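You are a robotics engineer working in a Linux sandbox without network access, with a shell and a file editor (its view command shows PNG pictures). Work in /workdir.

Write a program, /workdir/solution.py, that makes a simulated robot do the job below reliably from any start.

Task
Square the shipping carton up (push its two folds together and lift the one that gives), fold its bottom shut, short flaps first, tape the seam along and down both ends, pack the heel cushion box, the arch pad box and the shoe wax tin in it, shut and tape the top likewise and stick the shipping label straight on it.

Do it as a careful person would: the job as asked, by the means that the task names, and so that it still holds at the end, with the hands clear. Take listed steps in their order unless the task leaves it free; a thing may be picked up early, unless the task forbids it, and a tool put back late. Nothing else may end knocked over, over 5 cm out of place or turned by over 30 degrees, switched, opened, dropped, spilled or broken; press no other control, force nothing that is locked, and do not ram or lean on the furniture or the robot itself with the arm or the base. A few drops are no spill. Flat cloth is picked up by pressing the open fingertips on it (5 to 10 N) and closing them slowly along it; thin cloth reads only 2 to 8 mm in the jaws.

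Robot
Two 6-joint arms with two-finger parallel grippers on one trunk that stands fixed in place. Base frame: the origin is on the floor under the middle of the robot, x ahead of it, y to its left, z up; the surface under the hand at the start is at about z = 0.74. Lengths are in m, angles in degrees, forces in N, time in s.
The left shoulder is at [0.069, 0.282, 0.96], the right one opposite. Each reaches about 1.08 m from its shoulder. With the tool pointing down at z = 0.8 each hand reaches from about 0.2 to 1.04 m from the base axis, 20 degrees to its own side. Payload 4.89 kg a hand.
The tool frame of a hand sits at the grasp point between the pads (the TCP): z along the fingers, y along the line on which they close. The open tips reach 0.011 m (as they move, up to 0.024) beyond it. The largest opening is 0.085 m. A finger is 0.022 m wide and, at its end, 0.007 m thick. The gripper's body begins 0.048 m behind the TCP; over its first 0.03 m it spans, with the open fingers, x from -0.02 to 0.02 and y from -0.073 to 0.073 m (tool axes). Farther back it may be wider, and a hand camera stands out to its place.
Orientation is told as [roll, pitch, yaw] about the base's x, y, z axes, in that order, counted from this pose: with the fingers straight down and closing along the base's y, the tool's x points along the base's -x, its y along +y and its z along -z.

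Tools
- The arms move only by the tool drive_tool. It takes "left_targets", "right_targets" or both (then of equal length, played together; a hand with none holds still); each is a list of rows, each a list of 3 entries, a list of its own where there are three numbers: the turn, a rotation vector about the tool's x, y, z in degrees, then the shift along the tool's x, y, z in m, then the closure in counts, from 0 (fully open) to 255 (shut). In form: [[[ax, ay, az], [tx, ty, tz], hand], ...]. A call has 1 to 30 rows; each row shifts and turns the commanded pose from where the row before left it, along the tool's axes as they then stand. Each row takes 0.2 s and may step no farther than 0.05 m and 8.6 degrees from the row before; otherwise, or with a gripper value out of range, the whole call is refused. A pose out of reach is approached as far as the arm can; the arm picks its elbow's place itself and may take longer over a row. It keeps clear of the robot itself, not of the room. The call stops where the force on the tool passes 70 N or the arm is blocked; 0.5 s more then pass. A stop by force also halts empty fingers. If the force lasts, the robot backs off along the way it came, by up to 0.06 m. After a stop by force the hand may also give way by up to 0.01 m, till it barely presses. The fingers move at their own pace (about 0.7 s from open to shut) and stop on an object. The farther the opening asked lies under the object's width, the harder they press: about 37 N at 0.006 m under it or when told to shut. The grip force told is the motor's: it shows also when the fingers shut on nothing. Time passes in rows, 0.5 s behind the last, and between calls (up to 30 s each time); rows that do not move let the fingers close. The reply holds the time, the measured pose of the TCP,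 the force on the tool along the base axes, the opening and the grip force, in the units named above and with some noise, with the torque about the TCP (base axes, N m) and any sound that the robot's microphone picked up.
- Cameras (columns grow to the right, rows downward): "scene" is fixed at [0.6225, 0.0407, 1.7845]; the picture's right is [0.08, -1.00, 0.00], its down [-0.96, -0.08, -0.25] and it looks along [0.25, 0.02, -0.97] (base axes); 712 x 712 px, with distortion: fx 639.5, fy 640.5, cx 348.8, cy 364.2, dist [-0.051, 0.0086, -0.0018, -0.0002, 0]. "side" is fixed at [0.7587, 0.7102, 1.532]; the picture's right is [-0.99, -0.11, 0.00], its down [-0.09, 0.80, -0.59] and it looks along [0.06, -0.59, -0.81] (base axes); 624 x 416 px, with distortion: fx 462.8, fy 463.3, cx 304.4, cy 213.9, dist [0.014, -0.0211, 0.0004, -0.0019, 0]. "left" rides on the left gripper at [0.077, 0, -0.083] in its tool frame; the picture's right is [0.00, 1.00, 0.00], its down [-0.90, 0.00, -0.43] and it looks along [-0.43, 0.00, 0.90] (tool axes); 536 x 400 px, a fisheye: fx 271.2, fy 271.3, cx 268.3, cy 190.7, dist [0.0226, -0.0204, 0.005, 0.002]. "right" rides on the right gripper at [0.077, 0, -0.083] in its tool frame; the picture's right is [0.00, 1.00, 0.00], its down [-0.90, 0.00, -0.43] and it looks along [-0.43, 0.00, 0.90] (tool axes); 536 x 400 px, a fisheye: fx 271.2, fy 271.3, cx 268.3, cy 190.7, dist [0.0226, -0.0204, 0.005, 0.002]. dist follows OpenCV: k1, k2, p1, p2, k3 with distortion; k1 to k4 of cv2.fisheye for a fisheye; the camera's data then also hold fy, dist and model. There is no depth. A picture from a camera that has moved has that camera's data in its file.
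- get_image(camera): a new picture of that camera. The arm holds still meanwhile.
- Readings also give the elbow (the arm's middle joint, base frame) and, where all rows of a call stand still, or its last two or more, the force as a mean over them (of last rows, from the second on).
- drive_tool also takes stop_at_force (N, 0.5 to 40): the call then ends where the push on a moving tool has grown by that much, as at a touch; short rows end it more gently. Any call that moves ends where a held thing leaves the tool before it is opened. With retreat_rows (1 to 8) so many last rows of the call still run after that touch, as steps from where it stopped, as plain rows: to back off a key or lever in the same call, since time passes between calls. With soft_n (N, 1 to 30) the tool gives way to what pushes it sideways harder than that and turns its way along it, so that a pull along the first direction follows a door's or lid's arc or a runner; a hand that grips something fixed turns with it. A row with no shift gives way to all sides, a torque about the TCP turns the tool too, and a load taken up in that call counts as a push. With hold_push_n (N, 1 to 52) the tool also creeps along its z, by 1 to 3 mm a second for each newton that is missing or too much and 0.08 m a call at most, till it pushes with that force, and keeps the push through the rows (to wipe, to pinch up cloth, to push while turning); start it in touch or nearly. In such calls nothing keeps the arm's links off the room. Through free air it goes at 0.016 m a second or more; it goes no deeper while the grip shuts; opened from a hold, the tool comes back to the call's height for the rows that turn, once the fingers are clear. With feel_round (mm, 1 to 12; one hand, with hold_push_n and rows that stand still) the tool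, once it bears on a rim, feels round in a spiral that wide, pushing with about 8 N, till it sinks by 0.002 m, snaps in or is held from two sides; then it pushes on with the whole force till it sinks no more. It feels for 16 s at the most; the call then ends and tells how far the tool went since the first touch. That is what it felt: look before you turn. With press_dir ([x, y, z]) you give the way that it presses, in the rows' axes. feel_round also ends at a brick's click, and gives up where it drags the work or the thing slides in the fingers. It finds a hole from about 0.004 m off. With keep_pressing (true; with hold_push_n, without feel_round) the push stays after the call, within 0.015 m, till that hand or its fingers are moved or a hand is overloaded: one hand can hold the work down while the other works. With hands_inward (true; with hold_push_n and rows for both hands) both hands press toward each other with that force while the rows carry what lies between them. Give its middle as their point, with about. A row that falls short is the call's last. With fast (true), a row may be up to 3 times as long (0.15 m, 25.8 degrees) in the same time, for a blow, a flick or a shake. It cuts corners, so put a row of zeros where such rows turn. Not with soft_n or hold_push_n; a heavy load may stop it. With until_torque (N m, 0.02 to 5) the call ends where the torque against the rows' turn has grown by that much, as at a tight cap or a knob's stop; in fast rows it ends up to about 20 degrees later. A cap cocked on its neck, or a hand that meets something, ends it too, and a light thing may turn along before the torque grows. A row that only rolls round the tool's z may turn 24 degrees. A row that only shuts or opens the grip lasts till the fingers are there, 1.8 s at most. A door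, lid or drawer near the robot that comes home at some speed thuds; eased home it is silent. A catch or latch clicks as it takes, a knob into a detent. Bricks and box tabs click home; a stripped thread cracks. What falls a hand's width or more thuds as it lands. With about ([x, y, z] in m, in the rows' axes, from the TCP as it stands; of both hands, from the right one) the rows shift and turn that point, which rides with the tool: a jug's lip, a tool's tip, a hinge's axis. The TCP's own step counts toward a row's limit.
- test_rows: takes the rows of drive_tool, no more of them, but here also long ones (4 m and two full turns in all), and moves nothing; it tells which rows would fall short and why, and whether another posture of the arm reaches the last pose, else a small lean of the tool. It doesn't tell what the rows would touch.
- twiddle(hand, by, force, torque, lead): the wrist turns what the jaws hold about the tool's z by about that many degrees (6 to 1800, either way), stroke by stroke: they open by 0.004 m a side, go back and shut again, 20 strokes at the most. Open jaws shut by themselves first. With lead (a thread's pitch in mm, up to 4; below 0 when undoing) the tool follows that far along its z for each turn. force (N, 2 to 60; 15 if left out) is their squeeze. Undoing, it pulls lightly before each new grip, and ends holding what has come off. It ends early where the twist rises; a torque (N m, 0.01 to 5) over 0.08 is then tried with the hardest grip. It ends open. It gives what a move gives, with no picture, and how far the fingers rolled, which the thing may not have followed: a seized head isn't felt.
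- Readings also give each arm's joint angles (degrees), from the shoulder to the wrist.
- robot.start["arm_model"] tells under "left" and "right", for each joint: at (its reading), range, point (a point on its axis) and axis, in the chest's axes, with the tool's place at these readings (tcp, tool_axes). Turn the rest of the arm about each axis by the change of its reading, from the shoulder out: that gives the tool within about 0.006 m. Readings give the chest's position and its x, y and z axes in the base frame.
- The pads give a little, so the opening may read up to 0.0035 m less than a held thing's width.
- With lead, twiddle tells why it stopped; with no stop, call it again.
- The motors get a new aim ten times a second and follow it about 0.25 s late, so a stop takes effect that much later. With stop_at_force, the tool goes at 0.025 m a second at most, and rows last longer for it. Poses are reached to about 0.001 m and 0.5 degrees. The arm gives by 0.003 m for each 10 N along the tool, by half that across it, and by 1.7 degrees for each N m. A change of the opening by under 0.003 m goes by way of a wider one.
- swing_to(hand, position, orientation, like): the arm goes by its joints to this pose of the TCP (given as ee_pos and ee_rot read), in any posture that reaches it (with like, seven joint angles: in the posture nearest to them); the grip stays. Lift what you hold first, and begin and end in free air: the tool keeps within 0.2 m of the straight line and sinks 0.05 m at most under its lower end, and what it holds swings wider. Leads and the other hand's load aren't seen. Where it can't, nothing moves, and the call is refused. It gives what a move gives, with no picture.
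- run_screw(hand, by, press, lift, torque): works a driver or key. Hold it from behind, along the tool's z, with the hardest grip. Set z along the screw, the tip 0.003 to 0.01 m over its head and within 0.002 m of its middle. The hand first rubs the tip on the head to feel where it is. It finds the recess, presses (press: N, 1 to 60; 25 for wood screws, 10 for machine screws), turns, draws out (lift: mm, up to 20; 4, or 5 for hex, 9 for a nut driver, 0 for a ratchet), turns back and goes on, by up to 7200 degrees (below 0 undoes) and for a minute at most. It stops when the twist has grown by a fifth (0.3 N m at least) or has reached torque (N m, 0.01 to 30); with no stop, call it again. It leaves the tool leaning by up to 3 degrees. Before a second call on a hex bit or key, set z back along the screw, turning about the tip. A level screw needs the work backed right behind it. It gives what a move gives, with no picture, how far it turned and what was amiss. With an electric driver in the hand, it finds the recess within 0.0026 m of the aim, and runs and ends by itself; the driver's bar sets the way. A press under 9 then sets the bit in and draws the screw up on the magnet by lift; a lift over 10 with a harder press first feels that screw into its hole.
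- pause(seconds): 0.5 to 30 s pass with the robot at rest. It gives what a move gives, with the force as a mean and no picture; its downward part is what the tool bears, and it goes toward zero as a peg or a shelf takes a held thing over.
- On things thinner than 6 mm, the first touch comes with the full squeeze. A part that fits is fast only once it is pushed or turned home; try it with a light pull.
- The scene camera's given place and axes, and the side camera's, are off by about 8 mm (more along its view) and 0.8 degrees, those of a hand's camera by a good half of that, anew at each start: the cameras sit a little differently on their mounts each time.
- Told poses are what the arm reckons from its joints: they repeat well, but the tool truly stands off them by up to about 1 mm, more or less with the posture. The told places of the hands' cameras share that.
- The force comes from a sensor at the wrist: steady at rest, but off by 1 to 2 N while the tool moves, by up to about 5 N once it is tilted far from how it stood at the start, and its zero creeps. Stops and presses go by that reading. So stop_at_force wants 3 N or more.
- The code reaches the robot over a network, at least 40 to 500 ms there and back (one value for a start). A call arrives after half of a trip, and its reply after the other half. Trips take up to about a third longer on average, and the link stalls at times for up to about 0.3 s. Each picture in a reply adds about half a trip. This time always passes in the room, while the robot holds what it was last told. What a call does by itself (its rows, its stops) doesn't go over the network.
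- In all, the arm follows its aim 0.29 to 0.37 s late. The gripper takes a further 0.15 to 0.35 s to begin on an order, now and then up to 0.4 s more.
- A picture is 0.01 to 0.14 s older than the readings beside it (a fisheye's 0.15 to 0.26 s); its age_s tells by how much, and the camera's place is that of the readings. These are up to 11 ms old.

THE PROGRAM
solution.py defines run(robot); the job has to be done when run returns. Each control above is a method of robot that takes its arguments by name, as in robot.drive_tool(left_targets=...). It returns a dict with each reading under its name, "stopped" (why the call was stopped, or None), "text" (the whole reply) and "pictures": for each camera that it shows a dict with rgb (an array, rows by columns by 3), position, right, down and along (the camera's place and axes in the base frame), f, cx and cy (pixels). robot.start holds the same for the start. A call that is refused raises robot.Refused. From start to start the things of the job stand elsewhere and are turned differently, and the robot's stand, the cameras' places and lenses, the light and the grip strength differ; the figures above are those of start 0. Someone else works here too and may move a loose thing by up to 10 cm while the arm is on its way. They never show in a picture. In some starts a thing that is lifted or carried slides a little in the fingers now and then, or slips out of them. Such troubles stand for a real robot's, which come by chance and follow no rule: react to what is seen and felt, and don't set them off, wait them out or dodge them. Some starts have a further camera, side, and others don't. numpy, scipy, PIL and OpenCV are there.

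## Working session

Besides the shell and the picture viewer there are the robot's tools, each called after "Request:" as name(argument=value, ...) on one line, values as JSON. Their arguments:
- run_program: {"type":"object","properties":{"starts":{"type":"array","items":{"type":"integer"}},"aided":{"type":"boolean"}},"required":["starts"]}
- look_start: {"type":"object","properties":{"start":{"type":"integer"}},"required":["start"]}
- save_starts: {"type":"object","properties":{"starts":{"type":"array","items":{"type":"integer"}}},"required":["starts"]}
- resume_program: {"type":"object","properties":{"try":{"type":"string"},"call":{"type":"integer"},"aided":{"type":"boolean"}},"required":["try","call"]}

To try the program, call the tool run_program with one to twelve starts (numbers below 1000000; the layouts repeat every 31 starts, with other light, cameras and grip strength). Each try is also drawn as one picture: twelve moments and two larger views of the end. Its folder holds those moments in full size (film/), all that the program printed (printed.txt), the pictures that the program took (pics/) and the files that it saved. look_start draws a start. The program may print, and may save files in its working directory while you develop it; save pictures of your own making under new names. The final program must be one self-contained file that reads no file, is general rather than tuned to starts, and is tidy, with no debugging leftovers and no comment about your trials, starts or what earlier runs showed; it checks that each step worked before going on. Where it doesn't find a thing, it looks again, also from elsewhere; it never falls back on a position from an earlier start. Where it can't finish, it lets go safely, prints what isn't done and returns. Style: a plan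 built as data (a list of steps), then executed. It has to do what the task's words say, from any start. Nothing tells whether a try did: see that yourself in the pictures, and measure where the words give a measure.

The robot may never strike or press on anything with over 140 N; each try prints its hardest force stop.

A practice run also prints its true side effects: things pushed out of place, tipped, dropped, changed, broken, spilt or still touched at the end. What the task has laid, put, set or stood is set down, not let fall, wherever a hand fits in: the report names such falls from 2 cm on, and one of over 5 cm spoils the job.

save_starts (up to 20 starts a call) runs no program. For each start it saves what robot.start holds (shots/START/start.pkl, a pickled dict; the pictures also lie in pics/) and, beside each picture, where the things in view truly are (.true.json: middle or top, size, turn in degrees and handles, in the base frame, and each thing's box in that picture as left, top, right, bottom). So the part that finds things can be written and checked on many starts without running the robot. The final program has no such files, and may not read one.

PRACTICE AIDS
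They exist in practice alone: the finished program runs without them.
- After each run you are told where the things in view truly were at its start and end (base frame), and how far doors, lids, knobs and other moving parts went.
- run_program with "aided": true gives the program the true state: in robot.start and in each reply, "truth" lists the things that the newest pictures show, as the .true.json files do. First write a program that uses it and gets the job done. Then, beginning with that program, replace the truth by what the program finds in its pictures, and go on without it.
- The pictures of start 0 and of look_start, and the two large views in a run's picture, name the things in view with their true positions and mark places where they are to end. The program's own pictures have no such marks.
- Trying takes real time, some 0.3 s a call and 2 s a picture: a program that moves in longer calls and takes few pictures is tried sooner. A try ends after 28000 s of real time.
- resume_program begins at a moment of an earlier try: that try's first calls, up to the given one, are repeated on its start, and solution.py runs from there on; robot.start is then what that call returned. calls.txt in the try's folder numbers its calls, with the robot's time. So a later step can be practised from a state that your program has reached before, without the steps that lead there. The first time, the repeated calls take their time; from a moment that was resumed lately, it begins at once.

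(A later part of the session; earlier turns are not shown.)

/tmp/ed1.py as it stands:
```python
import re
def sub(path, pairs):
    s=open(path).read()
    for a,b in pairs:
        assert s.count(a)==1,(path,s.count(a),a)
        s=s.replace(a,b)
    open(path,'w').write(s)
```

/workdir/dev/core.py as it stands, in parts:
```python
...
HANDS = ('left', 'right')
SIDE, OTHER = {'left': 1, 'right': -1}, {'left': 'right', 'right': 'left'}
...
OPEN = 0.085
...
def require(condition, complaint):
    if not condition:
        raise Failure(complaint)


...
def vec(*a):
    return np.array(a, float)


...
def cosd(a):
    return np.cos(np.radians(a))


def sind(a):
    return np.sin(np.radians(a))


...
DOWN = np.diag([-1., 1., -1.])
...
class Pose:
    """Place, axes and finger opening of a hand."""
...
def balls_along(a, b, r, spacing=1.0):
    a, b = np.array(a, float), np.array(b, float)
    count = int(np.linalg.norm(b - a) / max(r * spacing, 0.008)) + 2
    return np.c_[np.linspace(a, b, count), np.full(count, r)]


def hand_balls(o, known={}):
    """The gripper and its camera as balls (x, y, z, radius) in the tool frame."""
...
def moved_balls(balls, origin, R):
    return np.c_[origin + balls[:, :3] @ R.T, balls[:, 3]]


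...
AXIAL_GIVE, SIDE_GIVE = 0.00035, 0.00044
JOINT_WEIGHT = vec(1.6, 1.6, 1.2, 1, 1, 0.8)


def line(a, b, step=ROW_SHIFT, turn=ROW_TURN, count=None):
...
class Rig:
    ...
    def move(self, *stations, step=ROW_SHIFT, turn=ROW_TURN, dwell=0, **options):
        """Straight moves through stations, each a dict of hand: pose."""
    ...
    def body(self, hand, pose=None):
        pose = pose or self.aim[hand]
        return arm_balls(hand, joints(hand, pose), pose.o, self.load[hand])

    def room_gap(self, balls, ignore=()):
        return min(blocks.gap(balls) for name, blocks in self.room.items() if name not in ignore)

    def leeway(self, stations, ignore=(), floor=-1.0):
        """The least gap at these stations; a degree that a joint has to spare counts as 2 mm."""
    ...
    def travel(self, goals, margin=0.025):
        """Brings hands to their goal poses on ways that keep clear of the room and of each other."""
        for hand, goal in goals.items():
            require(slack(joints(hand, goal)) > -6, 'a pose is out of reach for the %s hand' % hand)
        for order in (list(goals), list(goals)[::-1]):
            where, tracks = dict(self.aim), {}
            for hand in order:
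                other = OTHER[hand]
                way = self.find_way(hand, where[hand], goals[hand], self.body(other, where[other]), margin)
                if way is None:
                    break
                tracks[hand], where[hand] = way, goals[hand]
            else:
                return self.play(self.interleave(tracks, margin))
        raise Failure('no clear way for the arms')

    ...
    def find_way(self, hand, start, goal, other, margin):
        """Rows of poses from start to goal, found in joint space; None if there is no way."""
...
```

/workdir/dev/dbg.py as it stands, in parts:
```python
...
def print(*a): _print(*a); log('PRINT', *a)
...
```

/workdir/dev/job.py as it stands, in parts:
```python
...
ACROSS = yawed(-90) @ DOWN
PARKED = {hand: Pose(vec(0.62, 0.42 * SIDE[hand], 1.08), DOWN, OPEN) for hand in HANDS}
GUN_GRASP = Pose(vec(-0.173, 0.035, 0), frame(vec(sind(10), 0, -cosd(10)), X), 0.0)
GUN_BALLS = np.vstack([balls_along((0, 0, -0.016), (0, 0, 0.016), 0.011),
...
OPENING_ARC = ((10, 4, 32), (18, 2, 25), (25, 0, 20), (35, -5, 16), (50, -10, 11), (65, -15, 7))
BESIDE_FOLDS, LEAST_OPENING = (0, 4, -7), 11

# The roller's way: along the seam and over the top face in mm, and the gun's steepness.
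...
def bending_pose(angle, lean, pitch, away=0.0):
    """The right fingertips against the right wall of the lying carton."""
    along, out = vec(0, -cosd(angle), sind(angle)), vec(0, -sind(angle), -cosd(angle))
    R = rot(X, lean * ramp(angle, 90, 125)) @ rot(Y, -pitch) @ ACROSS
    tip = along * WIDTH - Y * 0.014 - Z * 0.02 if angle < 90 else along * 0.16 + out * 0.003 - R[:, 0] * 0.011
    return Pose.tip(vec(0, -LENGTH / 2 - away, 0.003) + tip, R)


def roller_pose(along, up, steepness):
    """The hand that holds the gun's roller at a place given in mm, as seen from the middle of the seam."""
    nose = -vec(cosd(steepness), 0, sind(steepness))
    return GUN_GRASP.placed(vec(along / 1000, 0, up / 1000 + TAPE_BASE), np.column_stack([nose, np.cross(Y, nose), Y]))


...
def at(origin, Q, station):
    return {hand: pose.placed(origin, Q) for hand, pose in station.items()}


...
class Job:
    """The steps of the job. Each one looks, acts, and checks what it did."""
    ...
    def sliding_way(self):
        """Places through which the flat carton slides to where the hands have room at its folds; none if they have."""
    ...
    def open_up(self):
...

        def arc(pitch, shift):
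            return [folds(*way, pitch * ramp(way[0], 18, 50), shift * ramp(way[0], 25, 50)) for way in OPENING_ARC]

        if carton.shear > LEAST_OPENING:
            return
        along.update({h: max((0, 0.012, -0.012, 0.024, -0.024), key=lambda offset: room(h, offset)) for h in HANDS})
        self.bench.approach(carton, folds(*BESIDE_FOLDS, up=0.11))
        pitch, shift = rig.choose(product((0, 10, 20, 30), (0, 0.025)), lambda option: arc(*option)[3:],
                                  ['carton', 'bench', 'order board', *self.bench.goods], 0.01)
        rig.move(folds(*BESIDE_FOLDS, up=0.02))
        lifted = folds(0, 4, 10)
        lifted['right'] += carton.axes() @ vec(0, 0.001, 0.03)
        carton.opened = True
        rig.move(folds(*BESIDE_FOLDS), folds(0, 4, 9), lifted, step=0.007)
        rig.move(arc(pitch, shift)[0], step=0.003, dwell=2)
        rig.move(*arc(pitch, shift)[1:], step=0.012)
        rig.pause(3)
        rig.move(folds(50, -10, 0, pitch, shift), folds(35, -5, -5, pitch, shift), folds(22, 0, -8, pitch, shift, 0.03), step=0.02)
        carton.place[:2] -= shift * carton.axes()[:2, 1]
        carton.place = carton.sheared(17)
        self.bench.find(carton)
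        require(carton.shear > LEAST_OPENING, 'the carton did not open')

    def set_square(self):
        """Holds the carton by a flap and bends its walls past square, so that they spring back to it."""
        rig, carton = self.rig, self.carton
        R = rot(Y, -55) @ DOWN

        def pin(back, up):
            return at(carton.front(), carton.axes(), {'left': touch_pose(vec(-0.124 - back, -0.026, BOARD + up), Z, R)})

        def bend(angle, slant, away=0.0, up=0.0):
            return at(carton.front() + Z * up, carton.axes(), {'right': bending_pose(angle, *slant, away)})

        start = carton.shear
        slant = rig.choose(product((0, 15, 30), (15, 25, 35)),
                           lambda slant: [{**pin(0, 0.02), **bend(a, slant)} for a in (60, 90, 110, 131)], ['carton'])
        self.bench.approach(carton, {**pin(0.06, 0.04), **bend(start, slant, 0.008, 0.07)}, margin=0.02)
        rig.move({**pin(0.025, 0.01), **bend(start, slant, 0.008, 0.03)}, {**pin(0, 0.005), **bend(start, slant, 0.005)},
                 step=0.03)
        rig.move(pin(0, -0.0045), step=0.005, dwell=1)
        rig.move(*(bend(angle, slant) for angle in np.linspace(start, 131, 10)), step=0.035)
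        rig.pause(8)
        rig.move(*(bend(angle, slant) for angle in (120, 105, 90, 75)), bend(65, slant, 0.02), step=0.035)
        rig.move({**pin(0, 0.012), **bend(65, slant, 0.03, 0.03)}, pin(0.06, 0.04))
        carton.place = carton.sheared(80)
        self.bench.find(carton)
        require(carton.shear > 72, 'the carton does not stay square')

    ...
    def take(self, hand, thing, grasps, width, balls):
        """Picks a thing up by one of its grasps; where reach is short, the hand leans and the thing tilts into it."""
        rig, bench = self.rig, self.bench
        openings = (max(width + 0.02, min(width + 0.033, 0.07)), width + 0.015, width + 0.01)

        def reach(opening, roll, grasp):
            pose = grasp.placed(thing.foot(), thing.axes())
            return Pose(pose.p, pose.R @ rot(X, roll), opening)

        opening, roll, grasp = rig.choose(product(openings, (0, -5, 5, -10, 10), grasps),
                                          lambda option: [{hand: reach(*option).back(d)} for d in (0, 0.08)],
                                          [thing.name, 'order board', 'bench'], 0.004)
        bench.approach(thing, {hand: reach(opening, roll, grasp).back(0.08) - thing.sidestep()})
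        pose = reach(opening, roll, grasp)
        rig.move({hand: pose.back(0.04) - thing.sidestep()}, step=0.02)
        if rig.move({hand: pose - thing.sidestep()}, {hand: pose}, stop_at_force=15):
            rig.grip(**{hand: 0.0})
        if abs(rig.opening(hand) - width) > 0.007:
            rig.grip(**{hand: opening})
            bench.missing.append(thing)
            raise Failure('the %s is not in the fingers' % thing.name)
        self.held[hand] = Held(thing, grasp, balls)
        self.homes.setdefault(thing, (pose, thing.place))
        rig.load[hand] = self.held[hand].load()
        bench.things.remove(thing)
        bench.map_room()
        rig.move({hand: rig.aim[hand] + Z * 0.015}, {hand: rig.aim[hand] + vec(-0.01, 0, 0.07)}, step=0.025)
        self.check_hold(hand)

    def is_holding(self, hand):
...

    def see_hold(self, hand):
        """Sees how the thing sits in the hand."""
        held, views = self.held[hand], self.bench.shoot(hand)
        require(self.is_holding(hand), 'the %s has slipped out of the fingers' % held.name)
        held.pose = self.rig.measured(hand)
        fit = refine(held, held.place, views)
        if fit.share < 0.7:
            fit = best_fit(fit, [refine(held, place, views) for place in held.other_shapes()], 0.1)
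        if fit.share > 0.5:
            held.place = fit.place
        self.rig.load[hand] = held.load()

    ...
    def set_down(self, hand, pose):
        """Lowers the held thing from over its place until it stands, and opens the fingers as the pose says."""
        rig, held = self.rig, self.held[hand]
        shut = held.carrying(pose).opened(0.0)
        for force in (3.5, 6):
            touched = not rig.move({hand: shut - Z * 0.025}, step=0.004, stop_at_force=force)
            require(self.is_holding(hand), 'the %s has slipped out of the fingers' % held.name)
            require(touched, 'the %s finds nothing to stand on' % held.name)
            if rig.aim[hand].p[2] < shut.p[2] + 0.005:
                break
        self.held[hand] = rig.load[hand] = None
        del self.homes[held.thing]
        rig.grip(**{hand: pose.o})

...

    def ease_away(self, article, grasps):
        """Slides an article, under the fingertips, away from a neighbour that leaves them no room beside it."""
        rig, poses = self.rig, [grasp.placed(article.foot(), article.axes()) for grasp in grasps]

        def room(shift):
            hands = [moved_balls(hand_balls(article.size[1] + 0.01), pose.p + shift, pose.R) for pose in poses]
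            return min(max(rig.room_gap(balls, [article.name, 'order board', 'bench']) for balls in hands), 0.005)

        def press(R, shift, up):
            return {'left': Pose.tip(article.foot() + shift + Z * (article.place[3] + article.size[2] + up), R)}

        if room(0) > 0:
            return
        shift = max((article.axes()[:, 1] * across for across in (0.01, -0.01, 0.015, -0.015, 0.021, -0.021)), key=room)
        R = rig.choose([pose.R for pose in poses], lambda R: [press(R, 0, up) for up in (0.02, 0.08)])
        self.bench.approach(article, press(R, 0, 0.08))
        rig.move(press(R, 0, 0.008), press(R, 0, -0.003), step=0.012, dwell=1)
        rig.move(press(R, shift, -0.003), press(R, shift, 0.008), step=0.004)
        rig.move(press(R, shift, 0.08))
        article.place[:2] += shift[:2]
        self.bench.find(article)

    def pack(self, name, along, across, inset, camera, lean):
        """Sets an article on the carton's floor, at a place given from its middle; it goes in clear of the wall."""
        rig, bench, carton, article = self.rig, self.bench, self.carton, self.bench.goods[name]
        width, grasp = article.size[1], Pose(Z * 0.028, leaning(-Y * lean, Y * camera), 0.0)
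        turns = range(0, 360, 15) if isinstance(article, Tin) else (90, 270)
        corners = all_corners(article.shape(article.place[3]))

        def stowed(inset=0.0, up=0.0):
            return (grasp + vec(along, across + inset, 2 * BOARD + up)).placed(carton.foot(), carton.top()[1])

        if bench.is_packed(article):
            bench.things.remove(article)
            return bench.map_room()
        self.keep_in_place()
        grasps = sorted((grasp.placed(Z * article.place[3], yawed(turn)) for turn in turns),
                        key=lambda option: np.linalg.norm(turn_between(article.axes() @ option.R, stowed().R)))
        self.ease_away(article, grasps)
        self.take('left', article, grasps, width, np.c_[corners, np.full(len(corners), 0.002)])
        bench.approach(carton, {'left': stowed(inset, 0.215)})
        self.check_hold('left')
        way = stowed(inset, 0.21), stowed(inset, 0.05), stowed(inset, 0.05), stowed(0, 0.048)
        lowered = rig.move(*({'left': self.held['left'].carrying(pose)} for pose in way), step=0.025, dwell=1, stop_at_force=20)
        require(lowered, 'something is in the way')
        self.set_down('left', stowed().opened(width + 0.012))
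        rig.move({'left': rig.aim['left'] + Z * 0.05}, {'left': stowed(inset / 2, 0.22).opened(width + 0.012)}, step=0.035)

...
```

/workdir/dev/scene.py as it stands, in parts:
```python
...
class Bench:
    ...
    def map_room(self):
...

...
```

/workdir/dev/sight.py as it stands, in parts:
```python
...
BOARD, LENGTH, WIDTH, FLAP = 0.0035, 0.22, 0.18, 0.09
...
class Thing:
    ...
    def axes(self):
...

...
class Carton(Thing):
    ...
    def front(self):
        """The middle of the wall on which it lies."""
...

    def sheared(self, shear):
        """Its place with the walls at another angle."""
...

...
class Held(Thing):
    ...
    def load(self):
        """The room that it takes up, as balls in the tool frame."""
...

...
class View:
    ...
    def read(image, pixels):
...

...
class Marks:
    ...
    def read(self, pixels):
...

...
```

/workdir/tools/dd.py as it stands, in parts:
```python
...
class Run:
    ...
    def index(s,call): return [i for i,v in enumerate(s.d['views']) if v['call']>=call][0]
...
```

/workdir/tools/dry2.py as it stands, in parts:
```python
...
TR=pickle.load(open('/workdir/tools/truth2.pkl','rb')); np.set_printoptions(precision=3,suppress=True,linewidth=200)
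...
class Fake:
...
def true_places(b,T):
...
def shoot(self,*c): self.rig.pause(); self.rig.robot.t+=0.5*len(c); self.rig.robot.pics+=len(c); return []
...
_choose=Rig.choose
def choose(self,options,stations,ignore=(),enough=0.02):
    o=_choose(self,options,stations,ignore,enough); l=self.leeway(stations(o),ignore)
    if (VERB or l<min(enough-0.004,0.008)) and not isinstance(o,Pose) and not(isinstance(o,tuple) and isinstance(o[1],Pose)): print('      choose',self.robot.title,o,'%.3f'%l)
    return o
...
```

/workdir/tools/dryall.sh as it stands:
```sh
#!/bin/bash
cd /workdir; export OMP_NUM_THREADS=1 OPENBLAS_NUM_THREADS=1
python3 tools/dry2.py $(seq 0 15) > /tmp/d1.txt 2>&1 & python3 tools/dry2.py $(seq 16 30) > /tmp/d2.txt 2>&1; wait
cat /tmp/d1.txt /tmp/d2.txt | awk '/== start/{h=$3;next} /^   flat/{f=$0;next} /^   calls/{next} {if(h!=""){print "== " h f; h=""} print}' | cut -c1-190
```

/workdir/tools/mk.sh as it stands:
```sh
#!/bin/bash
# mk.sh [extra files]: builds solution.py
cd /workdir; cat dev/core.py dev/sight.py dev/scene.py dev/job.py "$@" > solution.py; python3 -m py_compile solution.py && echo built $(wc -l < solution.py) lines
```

```bash
cd /workdir && python3 - <<'E'
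exec(open('/tmp/ed1.py').read().split('\nsub(')[0])
s=open('dev/job.py').read()
a=s.index('    def ease_away'); b=s.index('    def pack(')
s=s[:a]+s[b:]
s=s.replace("        self.ease_away(article, grasps)\n","")
open('dev/job.py','w').write(s)
E
cat > /tmp/q1.py <<'E'
import sys
sys.argv=sys.argv[:1]
src=open('/workdir/tools/dry2.py').read().split("if __name__")[0]
exec(src)
for s in range(31):
    st=pickle.load(open(f'/workdir/shots/{s}/start.pkl','rb')); F=Fake(st); F.job=job=Job(F); F.title=''
    if not true_places(job.bench,TR[s]): continue
    c=job.carton; rig=job.rig
    w=job.sliding_way()
    if w: c.place[:3]=w[-1]
    job.bench.map_room()
    c.opened=True
    c.place=c.sheared(17)
    out=[]
    for shift in (0,0.01,0.02,0.03):
        o=c.front()-c.axes()[:,1]*shift
        def wall(a): 
            return np.vstack([balls_along((-0.141,LENGTH/2+BOARD-r*cosd(a),r*sind(a)),(0.141,LENGTH/2+BOARD-r*cosd(a),r*sind(a)),0.002) for r in np.arange(0,0.1,0.005)])
        L=rig.room_gap(moved_balls(wall(131),o,c.axes()),('bench','carton','order board'))
        rw=np.vstack([balls_along((-0.141,-LENGTH/2-r*cosd(17),r*sind(17)),(0.141,-LENGTH/2-r*cosd(17),r*sind(17)),0.002) for r in np.arange(0.1,0.185,0.005)])
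        Rr=rig.room_gap(moved_balls(rw,o,c.axes()),('bench','carton','order board'))
        H=max(rig.leeway([at(o,c.axes(),{'right':bending_pose(17,l,p,0.008)})],['carton','bench']) for l,p in product((0,15,30),(15,25,35)))
        H0=rig.leeway([at(o,c.axes(),{'right':bending_pose(17,0,15,0.008)})],['carton','bench'])
        out.append('L%4.0f R%4.0f H%4.0f/%4.0f'%(L*1e3,Rr*1e3,H*1e3,H0*1e3))
    print('%2d'%s,' | '.join(out))
E
python3 /tmp/q1.py
```

```text
 0 L  25 R  19 H  32/  32 | L  33 R  19 H  22/  22 | L  40 R  19 H  12/  12 | L  48 R  19 H   3/   3
 1 L  49 R  66 H  26/  26 | L  58 R  56 H  16/  16 | L  67 R  46 H   6/   6 | L  77 R  36 H  -3/  -3
 2 L  37 R  32 H  26/  26 | L  44 R  22 H  16/  16 | L  52 R  12 H   6/   6 | L  60 R   2 H  -3/  -3
 3 L  19 R  36 H  26/  26 | L  26 R  26 H  16/  16 | L  34 R  16 H   6/   6 | L  41 R   6 H  -3/  -3
 4 L  29 R  42 H  26/  26 | L  37 R  32 H  16/  16 | L  44 R  22 H   6/   6 | L  53 R  12 H  -3/  -3
 5 L  25 R  35 H  22/  22 | L  32 R  28 H  12/  12 | L  40 R  24 H   2/   2 | L  47 R  23 H  -3/  -3
 6 L   3 R  27 H  22/  22 | L  11 R  17 H  12/  12 | L  18 R   7 H   2/   2 | L  26 R  -3 H  -3/  -3
 7 L  42 R  42 H  64/  64 | L  50 R  37 H  54/  54 | L  59 R  33 H  44/  44 | L  67 R  32 H  35/  35
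 8 L  19 R  39 H  60/  60 | L  26 R  33 H  50/  50 | L  34 R  28 H  40/  40 | L  42 R  27 H  30/  30
 9 L  22 R  39 H  27/  27 | L  30 R  29 H  19/  19 | L  37 R  19 H  10/  10 | L  45 R  10 H   2/   2
10 L  24 R  46 H  72/  72 | L  31 R  36 H  62/  62 | L  39 R  27 H  53/  53 | L  46 R  18 H  43/  43
11 L   1 R  54 H  45/  39 | L   7 R  44 H  36/  31 | L  14 R  34 H  28/  24 | L  21 R  24 H  20/  17
12 L  16 R  50 H  71/  71 | L  24 R  46 H  61/  61 | L  31 R  44 H  51/  51 | L  39 R  44 H  41/  41
13 L  29 R  30 H  33/  33 | L  36 R  20 H  32/  32 | L  44 R  10 H  31/  31 | L  52 R  -0 H  30/  30
14 L  49 R  66 H  26/  26 | L  54 R  56 H  16/  16 | L  60 R  46 H   6/   6 | L  66 R  36 H  -3/  -3
15 L  74 R  32 H  26/  26 | L  83 R  22 H  16/  16 | L  89 R  12 H   6/   6 | L  89 R   2 H  -3/  -3
16 L  -2 R  27 H  30/  29 | L   4 R  18 H  20/  19 | L  11 R  12 H  11/   9 | L  19 R  10 H   1/  -0
17 L  28 R  44 H  37/  36 | L  35 R  41 H  27/  27 | L  43 R  40 H  17/  17 | L  50 R  40 H   7/   7
18 L  -9 R  68 H  36/  33 | L  -2 R  58 H  26/  24 | L   3 R  48 H  16/  14 | L  11 R  38 H   6/   5
19 L  -2 R   7 H  16/  16 | L   4 R  -2 H  13/  13 | L  11 R -10 H  10/  10 | L  19 R -17 H   7/   7
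20 L  -5 R  28 H  14/  14 | L  -1 R  19 H   4/   4 | L   7 R  11 H  -3/  -3 | L  14 R   8 H  -9/  -9
21 L  14 R  56 H  26/  26 | L  15 R  46 H  16/  16 | L  20 R  36 H   6/   6 | L  25 R  26 H  -3/  -3
22 L  74 R  27 H  30/  30 | L  83 R  20 H  22/  22 | L  93 R  16 H  14/  14 | L 103 R  16 H   6/   6
23 L  48 R  62 H  59/  57 | L  57 R  62 H  49/  47 | L  66 R  57 H  39/  37 | L  75 R  47 H  30/  28
24 L  28 R  60 H  29/  29 | L  35 R  50 H  20/  20 | L  43 R  40 H  12/  12 | L  50 R  30 H   6/   6
25 L  38 R  33 H  26/  26 | L  46 R  23 H  16/  16 | L  53 R  13 H   6/   6 | L  61 R   3 H  -3/  -3
26 L  35 R  60 H  36/  36 | L  42 R  50 H  28/  28 | L  50 R  40 H  19/  19 | L  58 R  30 H  11/  11
27 L -17 R  51 H  23/  20 | L -12 R  41 H  13/  11 | L  -6 R  31 H   3/   3 | L  -2 R  21 H  -4/  -4
28 L   9 R  17 H  23/  23 | L  16 R   8 H  21/  21 | L  24 R  -2 H  21/  21 | L  31 R -11 H  22/  22
29 L  -0 R  70 H  40/  40 | L   7 R  60 H  31/  31 | L  15 R  50 H  23/  23 | L  22 R  40 H  16/  16
30 L  14 R  48 H  20/  18 | L  21 R  45 H  10/   9 | L  29 R  35 H   1/   1 | L  36 R  25 H  -6/  -6
```

```bash
cd /workdir && python3 - <<'E'
exec(open('/tmp/ed1.py').read().split('\nsub(')[0])
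sub('dev/job.py',[
("PARKED = {hand: Pose(vec(0.62, 0.42 * SIDE[hand], 1.08), DOWN, OPEN) for hand in HANDS}\n",""),
("BESIDE_FOLDS, LEAST_OPENING = (0, 4, -7), 11\n","BESIDE_FOLDS, LEAST_OPENING, AJAR, PAST_SQUARE = (0, 4, -7), 11, 17, 131\n"),
('''def roller_pose(along, up''','''def squaring_balls():
    """The room that squaring takes: the right wall with the hand beside it, and the left wall as it leans out."""
    hand = bending_pose(AJAR, 0, 15, 0.008)
    walls = [balls_along(vec(x, y, 0), vec(x, y - WIDTH * cosd(angle), WIDTH * sind(angle)), 0.002)
             for y, angle in ((-LENGTH / 2, AJAR), (LENGTH / 2 - BOARD, PAST_SQUARE)) for x in np.arange(-0.14, 0.145, 0.01)]
    return np.vstack(walls + [moved_balls(hand_balls(0), hand.p, hand.R)])


def roller_pose(along, up'''),
('''        def arc(pitch, shift):
''','''        def room_to_square(shift):
            balls = moved_balls(squaring_balls() - (0, shift, 0, 0), carton.front(), carton.axes())
            return min(rig.room_gap(balls, ['carton', 'bench', 'order board']), 0.01)

        def arc(pitch, shift):
'''),
('''        pitch, shift = rig.choose(product((0, 10, 20, 30), (0, 0.025)), lambda option: arc(*option)[3:],
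''','''        shifts = max((0, 0.01, 0.02), key=room_to_square), 0.025
        pitch, shift = rig.choose(product((0, 10, 20, 30), shifts), lambda option: arc(*option)[3:],
'''),
("carton.place = carton.sheared(17)","carton.place = carton.sheared(AJAR)"),
("for a in (60, 90, 110, 131)]","for a in (60, 90, 110, PAST_SQUARE)]"),
("np.linspace(start, 131, 10)","np.linspace(start, PAST_SQUARE, 10)"),
("width + 0.015, width + 0.01)","width + 0.015, width + 0.01, width + 0.007)"),
('''    def see_hold(self, hand):
        """Sees how the thing sits in the hand."""
        held, views = self.held[hand], self.bench.shoot(hand)
        require(self.is_holding(hand), 'the %s has slipped out of the fingers' % held.name)
''','''    def feel_hold(self, hand):
        require(self.is_holding(hand), 'the %s has slipped out of the fingers' % self.held[hand].name)

    def see_hold(self, hand):
        """Sees how the thing sits in the hand."""
        held, views = self.held[hand], self.bench.shoot(hand)
        self.feel_hold(hand)
'''),
('''        for force in (3.5, 6):
            touched = not rig.move({hand: shut - Z * 0.025}, step=0.004, stop_at_force=force)
            require(self.is_holding(hand), 'the %s has slipped out of the fingers' % held.name)
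''','''        self.feel_hold(hand)
        for force in (3.5, 6):
            touched = not rig.move({hand: shut - Z * 0.025}, step=0.004, stop_at_force=force)
            self.feel_hold(hand)
'''),
])
sub('dev/core.py',[
("JOINT_WEIGHT = vec(1.6, 1.6, 1.2, 1, 1, 0.8)\n","JOINT_WEIGHT = vec(1.6, 1.6, 1.2, 1, 1, 0.8)\nPARKED = {hand: Pose(vec(0.62, 0.42 * SIDE[hand], 1.08), DOWN, OPEN) for hand in HANDS}\n"),
('''        """Brings hands to their goal poses on ways that keep clear of the room and of each other."""
''','''        """Brings hands to their goal poses, clear of the room and of each other; an idle hand makes way if it must."""
'''),
('''        for order in (list(goals), list(goals)[::-1]):
            where, tracks = dict(self.aim), {}
''','''        idle = [h for h in HANDS if h not in goals and self.load[h] is None and self.room_gap(self.body(h)) > 0.03]
        for order in (list(goals), idle + list(goals)[::-1]):
            where, tracks = dict(self.aim), {}
'''),
('''                other = OTHER[hand]
                way = self.find_way(hand, where[hand], goals[hand], self.body(other, where[other]), margin)
                if way is None:
                    break
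                tracks[hand], where[hand] = way, goals[hand]
''','''                other, goal = OTHER[hand], goals.get(hand, PARKED[hand])
                way = self.find_way(hand, where[hand], goal, self.body(other, where[other]), margin)
                if way is None:
                    break
                tracks[hand], where[hand] = way, goal
'''),
])
E
sed -i 's/^def choose(self,options,stations,ignore=(),enough=0.02):$/&/' tools/dry2.py
cat > /tmp/q2.py <<'E'
import sys
sys.argv=sys.argv[:1]
src=open('/workdir/tools/dry2.py').read().split("if __name__")[0]
exec(src)
for s in range(31):
    st=pickle.load(open(f'/workdir/shots/{s}/start.pkl','rb')); F=Fake(st); F.job=job=Job(F); F.title=''
    if not true_places(job.bench,TR[s]): continue
    c=job.carton; rig=job.rig
    w=job.sliding_way()
    if w: c.place[:3]=w[-1]
    job.bench.map_room()
    t=time.process_time()
    g=[min(rig.room_gap(moved_balls(squaring_balls()-(0,sh,0,0),c.front(),c.axes()),['carton','bench','order board']),0.01) for sh in (0,0.01,0.02,0.025)]
    print(s,np.round(np.array(g)*1e3), np.argmax(g[:3]), '%.2f'%(time.process_time()-t))
E
python3 /tmp/q2.py
```

```text
0 [10. 10. 10.  7.] 0 0.01
1 [10. 10.  6.  1.] 0 0.01
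2 [10. 10.  6.  1.] 0 0.01
3 [10. 10.  6.  1.] 0 0.01
4 [10. 10.  6.  1.] 0 0.01
5 [10. 10.  2. -2.] 0 0.01
6 [ 8. 10.  2. -2.] 1 0.01
7 [10. 10. 10. 10.] 0 0.01
8 [10. 10. 10. 10.] 0 0.01
9 [10. 10. 10.  6.] 0 0.01
10 [10. 10. 10. 10.] 0 0.01
11 [ 4. 10. 10. 10.] 1 0.01
12 [10. 10. 10. 10.] 0 0.01
13 [10. 10. 10.  5.] 0 0.01
14 [10. 10.  6.  1.] 0 0.01
15 [10. 10.  6.  1.] 0 0.01
16 [ 3. 10.  9.  5.] 1 0.01
17 [10. 10. 10. 10.] 0 0.01
18 [-5.  1.  9. 10.] 2 0.01
19 [  2.  -1. -10. -14.] 0 0.01
20 [ 0.  4. -3. -5.] 1 0.01
21 [10. 10.  6.  1.] 0 0.01
22 [10. 10. 10. 10.] 0 0.01
23 [10. 10. 10. 10.] 0 0.01
24 [10. 10. 10.  8.] 0 0.01
25 [10. 10.  6.  1.] 0 0.01
26 [10. 10. 10. 10.] 0 0.01
27 [-12.  -7.  -2.  -1.] 2 0.01
28 [10.  8. -2. -6.] 0 0.01
29 [ 5. 10. 10. 10.] 1 0.01
30 [10.  9.  1. -3.] 0 0.01
```

```bash
cd /workdir && echo "LAST_STEP = 4" > /tmp/last.py; tools/mk.sh dev/dbg.py /tmp/last.py; (tools/dryall.sh > /tmp/dryall.txt 2>&1 &)
```

```text
built 2029 lines
```

Request:
run_program(starts=[27,18,20,16], aided=true)

```text
start 27: the program ran to its end; ended at 192 s after 86 calls; force stops 1, the hardest at 75 N; side effects: none; picture: runs/037_start27/film.png
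truly, at the start (base frame, m): shipping carton middle [0.837, 0.052, 0.742], turned -87.0 degrees; heel cushion box middle [0.879, 0.239, 0.767], turned 4.0 degrees; shipping carton inside top [0.793, 0.049, 0.833], turned -87.0 degrees; arch pad box middle [0.873, 0.319, 0.764], turned 4.0 degrees; shoe wax tin middle [0.867, 0.398, 0.761], turned 4.0 degrees; shipping label middle [0.724, -0.323, 0.815], turned -77.0 degrees; label feeder middle [0.738, -0.319, 0.777], turned -77.0 degrees; shipping carton back bottom flap middle [0.75, -0.133, 0.752], turned to 0.0 degrees (shut 90.0, open 0.0); shipping carton back wall middle [0.846, -0.128, 0.752], turned to 178.0 degrees (shut 90.0, open 0.0); shipping carton back top flap middle [0.942, -0.124, 0.752], turned to 0.0 degrees (shut 90.0, open 0.0); shipping carton front bottom flap middle [0.741, 0.047, 0.742], turned to 0.0 degrees (shut 90.0, open 0.0); shipping carton left bottom flap middle [0.744, 0.067, 0.749], turned to 0.0 degrees (shut 90.0, open 0.0); red tape gun middle [0.948, -0.397, 0.769], turned 89.0 degrees; shipping carton left wall middle [0.837, 0.072, 0.749], turned to 2.0 degrees (shut 90.0, open 0.0); order board middle [0.873, 0.317, 0.744], turned 4.0 degrees; shipping carton front top flap middle [0.934, 0.056, 0.742], turned to 0.0 degrees (shut 90.0, open 0.0)
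truly, at the end (base frame, m): shipping carton middle [0.643, -0.02, 0.877], turned -90.0 degrees; heel cushion box middle [0.879, 0.242, 0.767], turned 2.0 degrees; shipping carton inside top [0.734, -0.02, 0.924], turned -90.0 degrees; arch pad box middle [0.873, 0.319, 0.764], turned 4.0 degrees; shoe wax tin middle [0.867, 0.398, 0.761], turned 4.0 degrees; shipping label middle [0.724, -0.323, 0.815], turned -77.0 degrees; shipping carton right bottom flap middle [0.733, -0.132, 0.972], turned to 0.0 degrees (shut 90.0, open 0.0); shipping carton left bottom flap middle [0.733, 0.092, 0.972], turned to -0.4 degrees (shut 90.0, open 0.0); shipping carton front bottom flap middle [0.641, -0.02, 0.974], turned to 0.1 degrees (shut 90.0, open 0.0); shipping carton back bottom flap middle [0.824, -0.02, 0.978], turned to 0.0 degrees (shut 90.0, open 0.0); shipping carton right wall middle [0.735, -0.132, 0.879], turned to 89.9 degrees (shut 90.0, open 0.0); shipping carton left wall middle [0.735, 0.091, 0.879], turned to 89.9 degrees (shut 90.0, open 0.0); shipping carton back wall middle [0.827, -0.02, 0.881], turned to 90.1 degrees (shut 90.0, open 0.0); shipping carton right top flap middle [0.737, -0.132, 0.787], turned to -0.0 degrees (shut 90.0, open 0.0); shipping carton left top flap middle [0.737, 0.091, 0.787], turned to 0.0 degrees (shut 90.0, open 0.0); label feeder middle [0.738, -0.319, 0.777], turned -77.0 degrees
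truly, parts that move: shipping carton back bottom flap turns from 90 (shut) to 0 (open) degrees: 0 at the start, 0 to 0 on the way, 0 at the end; shipping carton back wall turns from 90 (shut) to 0 (open) degrees: 178 at the start, 48 to 178 on the way, 90.1 at the end; shipping carton back top flap turns from 90 (shut) to 0 (open) degrees: 0 at the start, 0 to 1.8 on the way, 1.8 at the end; shipping carton front bottom flap turns from 90 (shut) to 0 (open) degrees: 0 at the start, -0.4 to 0.1 on the way, 0.1 at the end; shipping carton left bottom flap turns from 90 (shut) to 0 (open) degrees: 0 at the start, -0.4 to 0 on the way, -0.4 at the end; shipping carton left wall turns from 90 (shut) to 0 (open) degrees: 2 at the start, 2 to 132 on the way, 89.9 at the end; shipping carton front top flap turns from 90 (shut) to 0 (open) degrees: 0 at the start, 0 to 0.2 on the way, 0.2 at the end; shipping carton left top flap turns from 90 (shut) to 0 (open) degrees: 0 at the start, 0 to 0 on the way, 0 at the end
Trouble while trying to set the carton square: a move was stopped in row 4 (right hand): the force on the tool passed its limit at 75 N (the readings are from after the stop).
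The carton is packed, taped and labelled.

start 18: the program ran to its end; ended at 141 s after 73 calls; force stops 0; side effects: none; picture: runs/037_start18/film.png
truly, at the start (base frame, m): shipping carton middle [0.815, 0.251, 0.742], turned -78.0 degrees; heel cushion box middle [0.926, 0.434, 0.767], turned -6.0 degrees; shipping carton inside top [0.771, 0.241, 0.833], turned -78.0 degrees; arch pad box middle [0.935, 0.514, 0.764], turned -6.0 degrees; shoe wax tin middle [0.944, 0.592, 0.761], turned -6.0 degrees; shipping label middle [0.712, -0.153, 0.815], turned -79.0 degrees; label feeder middle [0.726, -0.15, 0.777], turned -79.0 degrees; shipping carton back bottom flap middle [0.759, 0.055, 0.752], turned to 0.0 degrees (shut 90.0, open 0.0); shipping carton right bottom flap middle [0.767, 0.036, 0.745], turned to -0.0 degrees (shut 90.0, open 0.0); shipping carton front bottom flap middle [0.721, 0.23, 0.742], turned to 0.0 degrees (shut 90.0, open 0.0); shipping carton back wall middle [0.853, 0.075, 0.752], turned to 178.0 degrees (shut 90.0, open 0.0); shipping carton left bottom flap middle [0.72, 0.251, 0.749], turned to 0.0 degrees (shut 90.0, open 0.0)
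truly, at the end (base frame, m): shipping carton middle [0.642, 0.145, 0.881], turned -91.0 degrees; heel cushion box middle [0.926, 0.434, 0.767], turned -6.0 degrees; shipping carton inside top [0.734, 0.143, 0.926], turned -91.0 degrees; arch pad box middle [0.935, 0.514, 0.764], turned -6.0 degrees; shoe wax tin middle [0.944, 0.592, 0.761], turned -6.0 degrees; shipping label middle [0.712, -0.153, 0.815], turned -79.0 degrees; shipping carton front bottom flap middle [0.642, 0.145, 0.978], turned to 0.0 degrees (shut 90.0, open 0.0); shipping carton right bottom flap middle [0.732, 0.033, 0.974], turned to -0.0 degrees (shut 90.0, open 0.0); shipping carton left bottom flap middle [0.736, 0.257, 0.974], turned to 0.2 degrees (shut 90.0, open 0.0); shipping carton back bottom flap middle [0.826, 0.145, 0.978], turned to 0.3 degrees (shut 90.0, open 0.0); shipping carton right wall middle [0.732, 0.033, 0.881], turned to 91.0 degrees (shut 90.0, open 0.0); shipping carton left wall middle [0.736, 0.257, 0.881], turned to 91.0 degrees (shut 90.0, open 0.0); shipping carton back wall middle [0.826, 0.145, 0.881], turned to 89.0 degrees (shut 90.0, open 0.0); shipping carton right top flap middle [0.732, 0.033, 0.789], turned to -0.0 degrees (shut 90.0, open 0.0); shipping carton front top flap middle [0.643, 0.145, 0.785], turned to 0.9 degrees (shut 90.0, open 0.0); shipping carton left top flap middle [0.736, 0.257, 0.789], turned to -0.0 degrees (shut 90.0, open 0.0)
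truly, parts that move: shipping carton back bottom flap turns from 90 (shut) to 0 (open) degrees: 0 at the start, 0 to 0.3 on the way, 0.3 at the end; shipping carton right bottom flap turns from 90 (shut) to 0 (open) degrees: -0 at the start, -0 to -0 on the way, -0 at the end; shipping carton front bottom flap turns from 90 (shut) to 0 (open) degrees: 0 at the start, 0 to 0.1 on the way, 0 at the end; shipping carton back wall turns from 90 (shut) to 0 (open) degrees: 178 at the start, 49.1 to 178 on the way, 89 at the end; shipping carton left bottom flap turns from 90 (shut) to 0 (open) degrees: 0 at the start, 0 to 0.3 on the way, 0.2 at the end; shipping carton left wall turns from 90 (shut) to 0 (open) degrees: 2 at the start, 2 to 130.9 on the way, 91 at the end; shipping carton left top flap turns from 90 (shut) to 0 (open) degrees: 0 at the start, 0 to 0 on the way, -0 at the end; shipping carton front top flap turns from 90 (shut) to 0 (open) degrees: 0 at the start, 0 to 0.9 on the way, 0.9 at the end
The carton is packed, taped and labelled.

start 20: the program ran to its end; ended at 259 s after 140 calls; force stops 1, the hardest at 82 N; side effects: none; picture: runs/037_start20/film.png
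truly, at the start (base frame, m): shipping carton middle [0.817, 0.128, 0.742], turned -93.0 degrees; heel cushion box middle [0.861, 0.338, 0.767], turned 80.0 degrees; shipping carton inside top [0.773, 0.13, 0.833], turned -93.0 degrees; arch pad box middle [0.782, 0.352, 0.764], turned 80.0 degrees; shoe wax tin middle [0.704, 0.366, 0.761], turned 80.0 degrees; shipping label middle [0.726, -0.262, 0.815], turned -94.0 degrees; shipping carton back bottom flap middle [0.712, -0.047, 0.752], turned to 0.0 degrees (shut 90.0, open 0.0); shipping carton right bottom flap middle [0.715, -0.067, 0.745], turned to -0.0 degrees (shut 90.0, open 0.0); label feeder middle [0.74, -0.263, 0.777], turned -94.0 degrees; shipping carton back wall middle [0.808, -0.052, 0.752], turned to 178.0 degrees (shut 90.0, open 0.0); order board middle [0.784, 0.351, 0.744], turned 80.0 degrees
truly, at the end (base frame, m): shipping carton middle [0.667, 0.159, 0.762], turned -68.0 degrees; heel cushion box middle [0.861, 0.339, 0.767], turned 80.0 degrees; shipping carton inside top [0.632, 0.127, 0.852], turned -68.0 degrees; arch pad box middle [0.782, 0.353, 0.764], turned 80.0 degrees; shoe wax tin middle [0.704, 0.367, 0.761], turned 80.0 degrees; shipping label middle [0.726, -0.262, 0.815], turned -94.0 degrees; label feeder middle [0.74, -0.263, 0.777], turned -94.0 degrees; shipping carton left top flap middle [0.746, 0.211, 0.793], turned to -0.7 degrees (shut 90.0, open 0.0); shipping carton left wall middle [0.66, 0.176, 0.792], turned to 14.7 degrees (shut 90.0, open 0.0); order board middle [0.784, 0.353, 0.744], turned 80.0 degrees; shipping carton left bottom flap middle [0.574, 0.142, 0.792], turned to -0.0 degrees (shut 90.0, open 0.0); shipping carton front top flap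 middle [0.756, 0.195, 0.763], turned to 1.2 degrees (shut 90.0, open 0.0); red tape gun middle [0.895, -0.332, 0.769], turned 94.0 degrees; shipping carton front bottom flap middle [0.578, 0.123, 0.763], turned to 0.8 degrees (shut 90.0, open 0.0)
truly, parts that move: shipping carton back bottom flap turns from 90 (shut) to 0 (open) degrees: 0 at the start, -0.4 to 0 on the way, -0.4 at the end; shipping carton right bottom flap turns from 90 (shut) to 0 (open) degrees: -0 at the start, -0 to 1 on the way, 1 at the end; shipping carton back wall turns from 90 (shut) to 0 (open) degrees: 178 at the start, 142.9 to 178 on the way, 165.3 at the end; shipping carton left bottom flap turns from 90 (shut) to 0 (open) degrees: 0 at the start, 0 to 0 on the way, -0 at the end; shipping carton front bottom flap turns from 90 (shut) to 0 (open) degrees: 0 at the start, 0 to 0.8 on the way, 0.8 at the end; shipping carton left wall turns from 90 (shut) to 0 (open) degrees: 2 at the start, 2 to 37.1 on the way, 14.7 at the end; shipping carton left top flap turns from 90 (shut) to 0 (open) degrees: 0 at the start, -0.7 to 0 on the way, -0.7 at the end; shipping carton front top flap turns from 90 (shut) to 0 (open) degrees: 0 at the start, 0 to 1.2 on the way, 1.2 at the end
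Trouble while trying to push the folds together and lift one: a move was stopped in row 15 (right hand): the force on the tool passed its limit at 82 N (the readings are from after the stop).
Trouble while trying to make room at the folds of the carton: the carton is not to be seen.
Trouble while trying to make room at the folds of the carton: the carton is no longer where it was.
Trouble while trying to make room at the folds of the carton: the carton is no longer where it was.
Trouble while trying to make room at the folds of the carton: the carton is no longer where it was.
Trouble while trying to make room at the folds of the carton: the carton is not to be seen.
Trouble while trying to make room at the folds of the carton: the carton is no longer where it was.
Not done: make room at the folds of the carton; push the folds together and lift one; set the carton square; stand it bottom up.

start 16: the program ran to its end; ended at 133 s after 72 calls; force stops 0; side effects: none; picture: runs/037_start16/film.png
truly, at the start (base frame, m): shipping carton middle [0.753, -0.009, 0.742], turned -63.0 degrees; heel cushion box middle [0.836, 0.24, 0.767], turned -36.0 degrees; shipping carton inside top [0.713, -0.029, 0.833], turned -63.0 degrees; arch pad box middle [0.883, 0.305, 0.764], turned -36.0 degrees; shoe wax tin middle [0.93, 0.368, 0.761], turned -36.0 degrees; shipping label middle [0.678, -0.394, 0.815], turned -74.0 degrees; order board middle [0.882, 0.303, 0.744], turned -36.0 degrees; label feeder middle [0.692, -0.39, 0.777], turned -74.0 degrees; shipping carton back bottom flap middle [0.748, -0.213, 0.752], turned to 0.0 degrees (shut 90.0, open 0.0); shipping carton front bottom flap middle [0.667, -0.053, 0.742], turned to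 0.0 degrees (shut 90.0, open 0.0); shipping carton left bottom flap middle [0.661, -0.033, 0.749], turned to 0.0 degrees (shut 90.0, open 0.0); shipping carton right bottom flap middle [0.76, -0.229, 0.745], turned to -0.0 degrees (shut 90.0, open 0.0)
truly, at the end (base frame, m): shipping carton middle [0.642, -0.035, 0.881], turned -90.0 degrees; heel cushion box middle [0.836, 0.24, 0.767], turned -36.0 degrees; shipping carton inside top [0.734, -0.036, 0.926], turned -90.0 degrees; arch pad box middle [0.883, 0.305, 0.764], turned -36.0 degrees; shoe wax tin middle [0.93, 0.368, 0.761], turned -36.0 degrees; shipping label middle [0.678, -0.394, 0.815], turned -74.0 degrees; shipping carton front bottom flap middle [0.642, -0.035, 0.978], turned to 0.0 degrees (shut 90.0, open 0.0); shipping carton right bottom flap middle [0.733, -0.147, 0.974], turned to -0.0 degrees (shut 90.0, open 0.0); shipping carton left bottom flap middle [0.735, 0.077, 0.974], turned to -0.0 degrees (shut 90.0, open 0.0); shipping carton back bottom flap middle [0.826, -0.034, 0.978], turned to -0.0 degrees (shut 90.0, open 0.0); shipping carton right wall middle [0.734, -0.147, 0.881], turned to 90.4 degrees (shut 90.0, open 0.0); shipping carton left wall middle [0.735, 0.077, 0.881], turned to 90.4 degrees (shut 90.0, open 0.0); shipping carton back wall middle [0.826, -0.034, 0.881], turned to 89.6 degrees (shut 90.0, open 0.0); shipping carton right top flap middle [0.733, -0.147, 0.789], turned to -0.0 degrees (shut 90.0, open 0.0); shipping carton front top flap middle [0.642, -0.035, 0.785], turned to 0.2 degrees (shut 90.0, open 0.0); shipping carton left top flap middle [0.735, 0.077, 0.789], turned to -0.0 degrees (shut 90.0, open 0.0)
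truly, parts that move: shipping carton back bottom flap turns from 90 (shut) to 0 (open) degrees: 0 at the start, 0 to 0 on the way, -0 at the end; shipping carton front bottom flap turns from 90 (shut) to 0 (open) degrees: 0 at the start, 0 to 0.1 on the way, 0 at the end; shipping carton left bottom flap turns from 90 (shut) to 0 (open) degrees: 0 at the start, 0 to 0 on the way, -0 at the end; shipping carton right bottom flap turns from 90 (shut) to 0 (open) degrees: -0 at the start, -0 to -0 on the way, -0 at the end; shipping carton back wall turns from 90 (shut) to 0 (open) degrees: 178 at the start, 48.9 to 178 on the way, 89.6 at the end; shipping carton left wall turns from 90 (shut) to 0 (open) degrees: 2 at the start, 2 to 131.1 on the way, 90.4 at the end; shipping carton left top flap turns from 90 (shut) to 0 (open) degrees: 0 at the start, 0 to 0 on the way, -0 at the end; shipping carton front top flap turns from 90 (shut) to 0 (open) degrees: 0 at the start, 0 to 0.2 on the way, 0.2 at the end
The carton is packed, taped and labelled.
```

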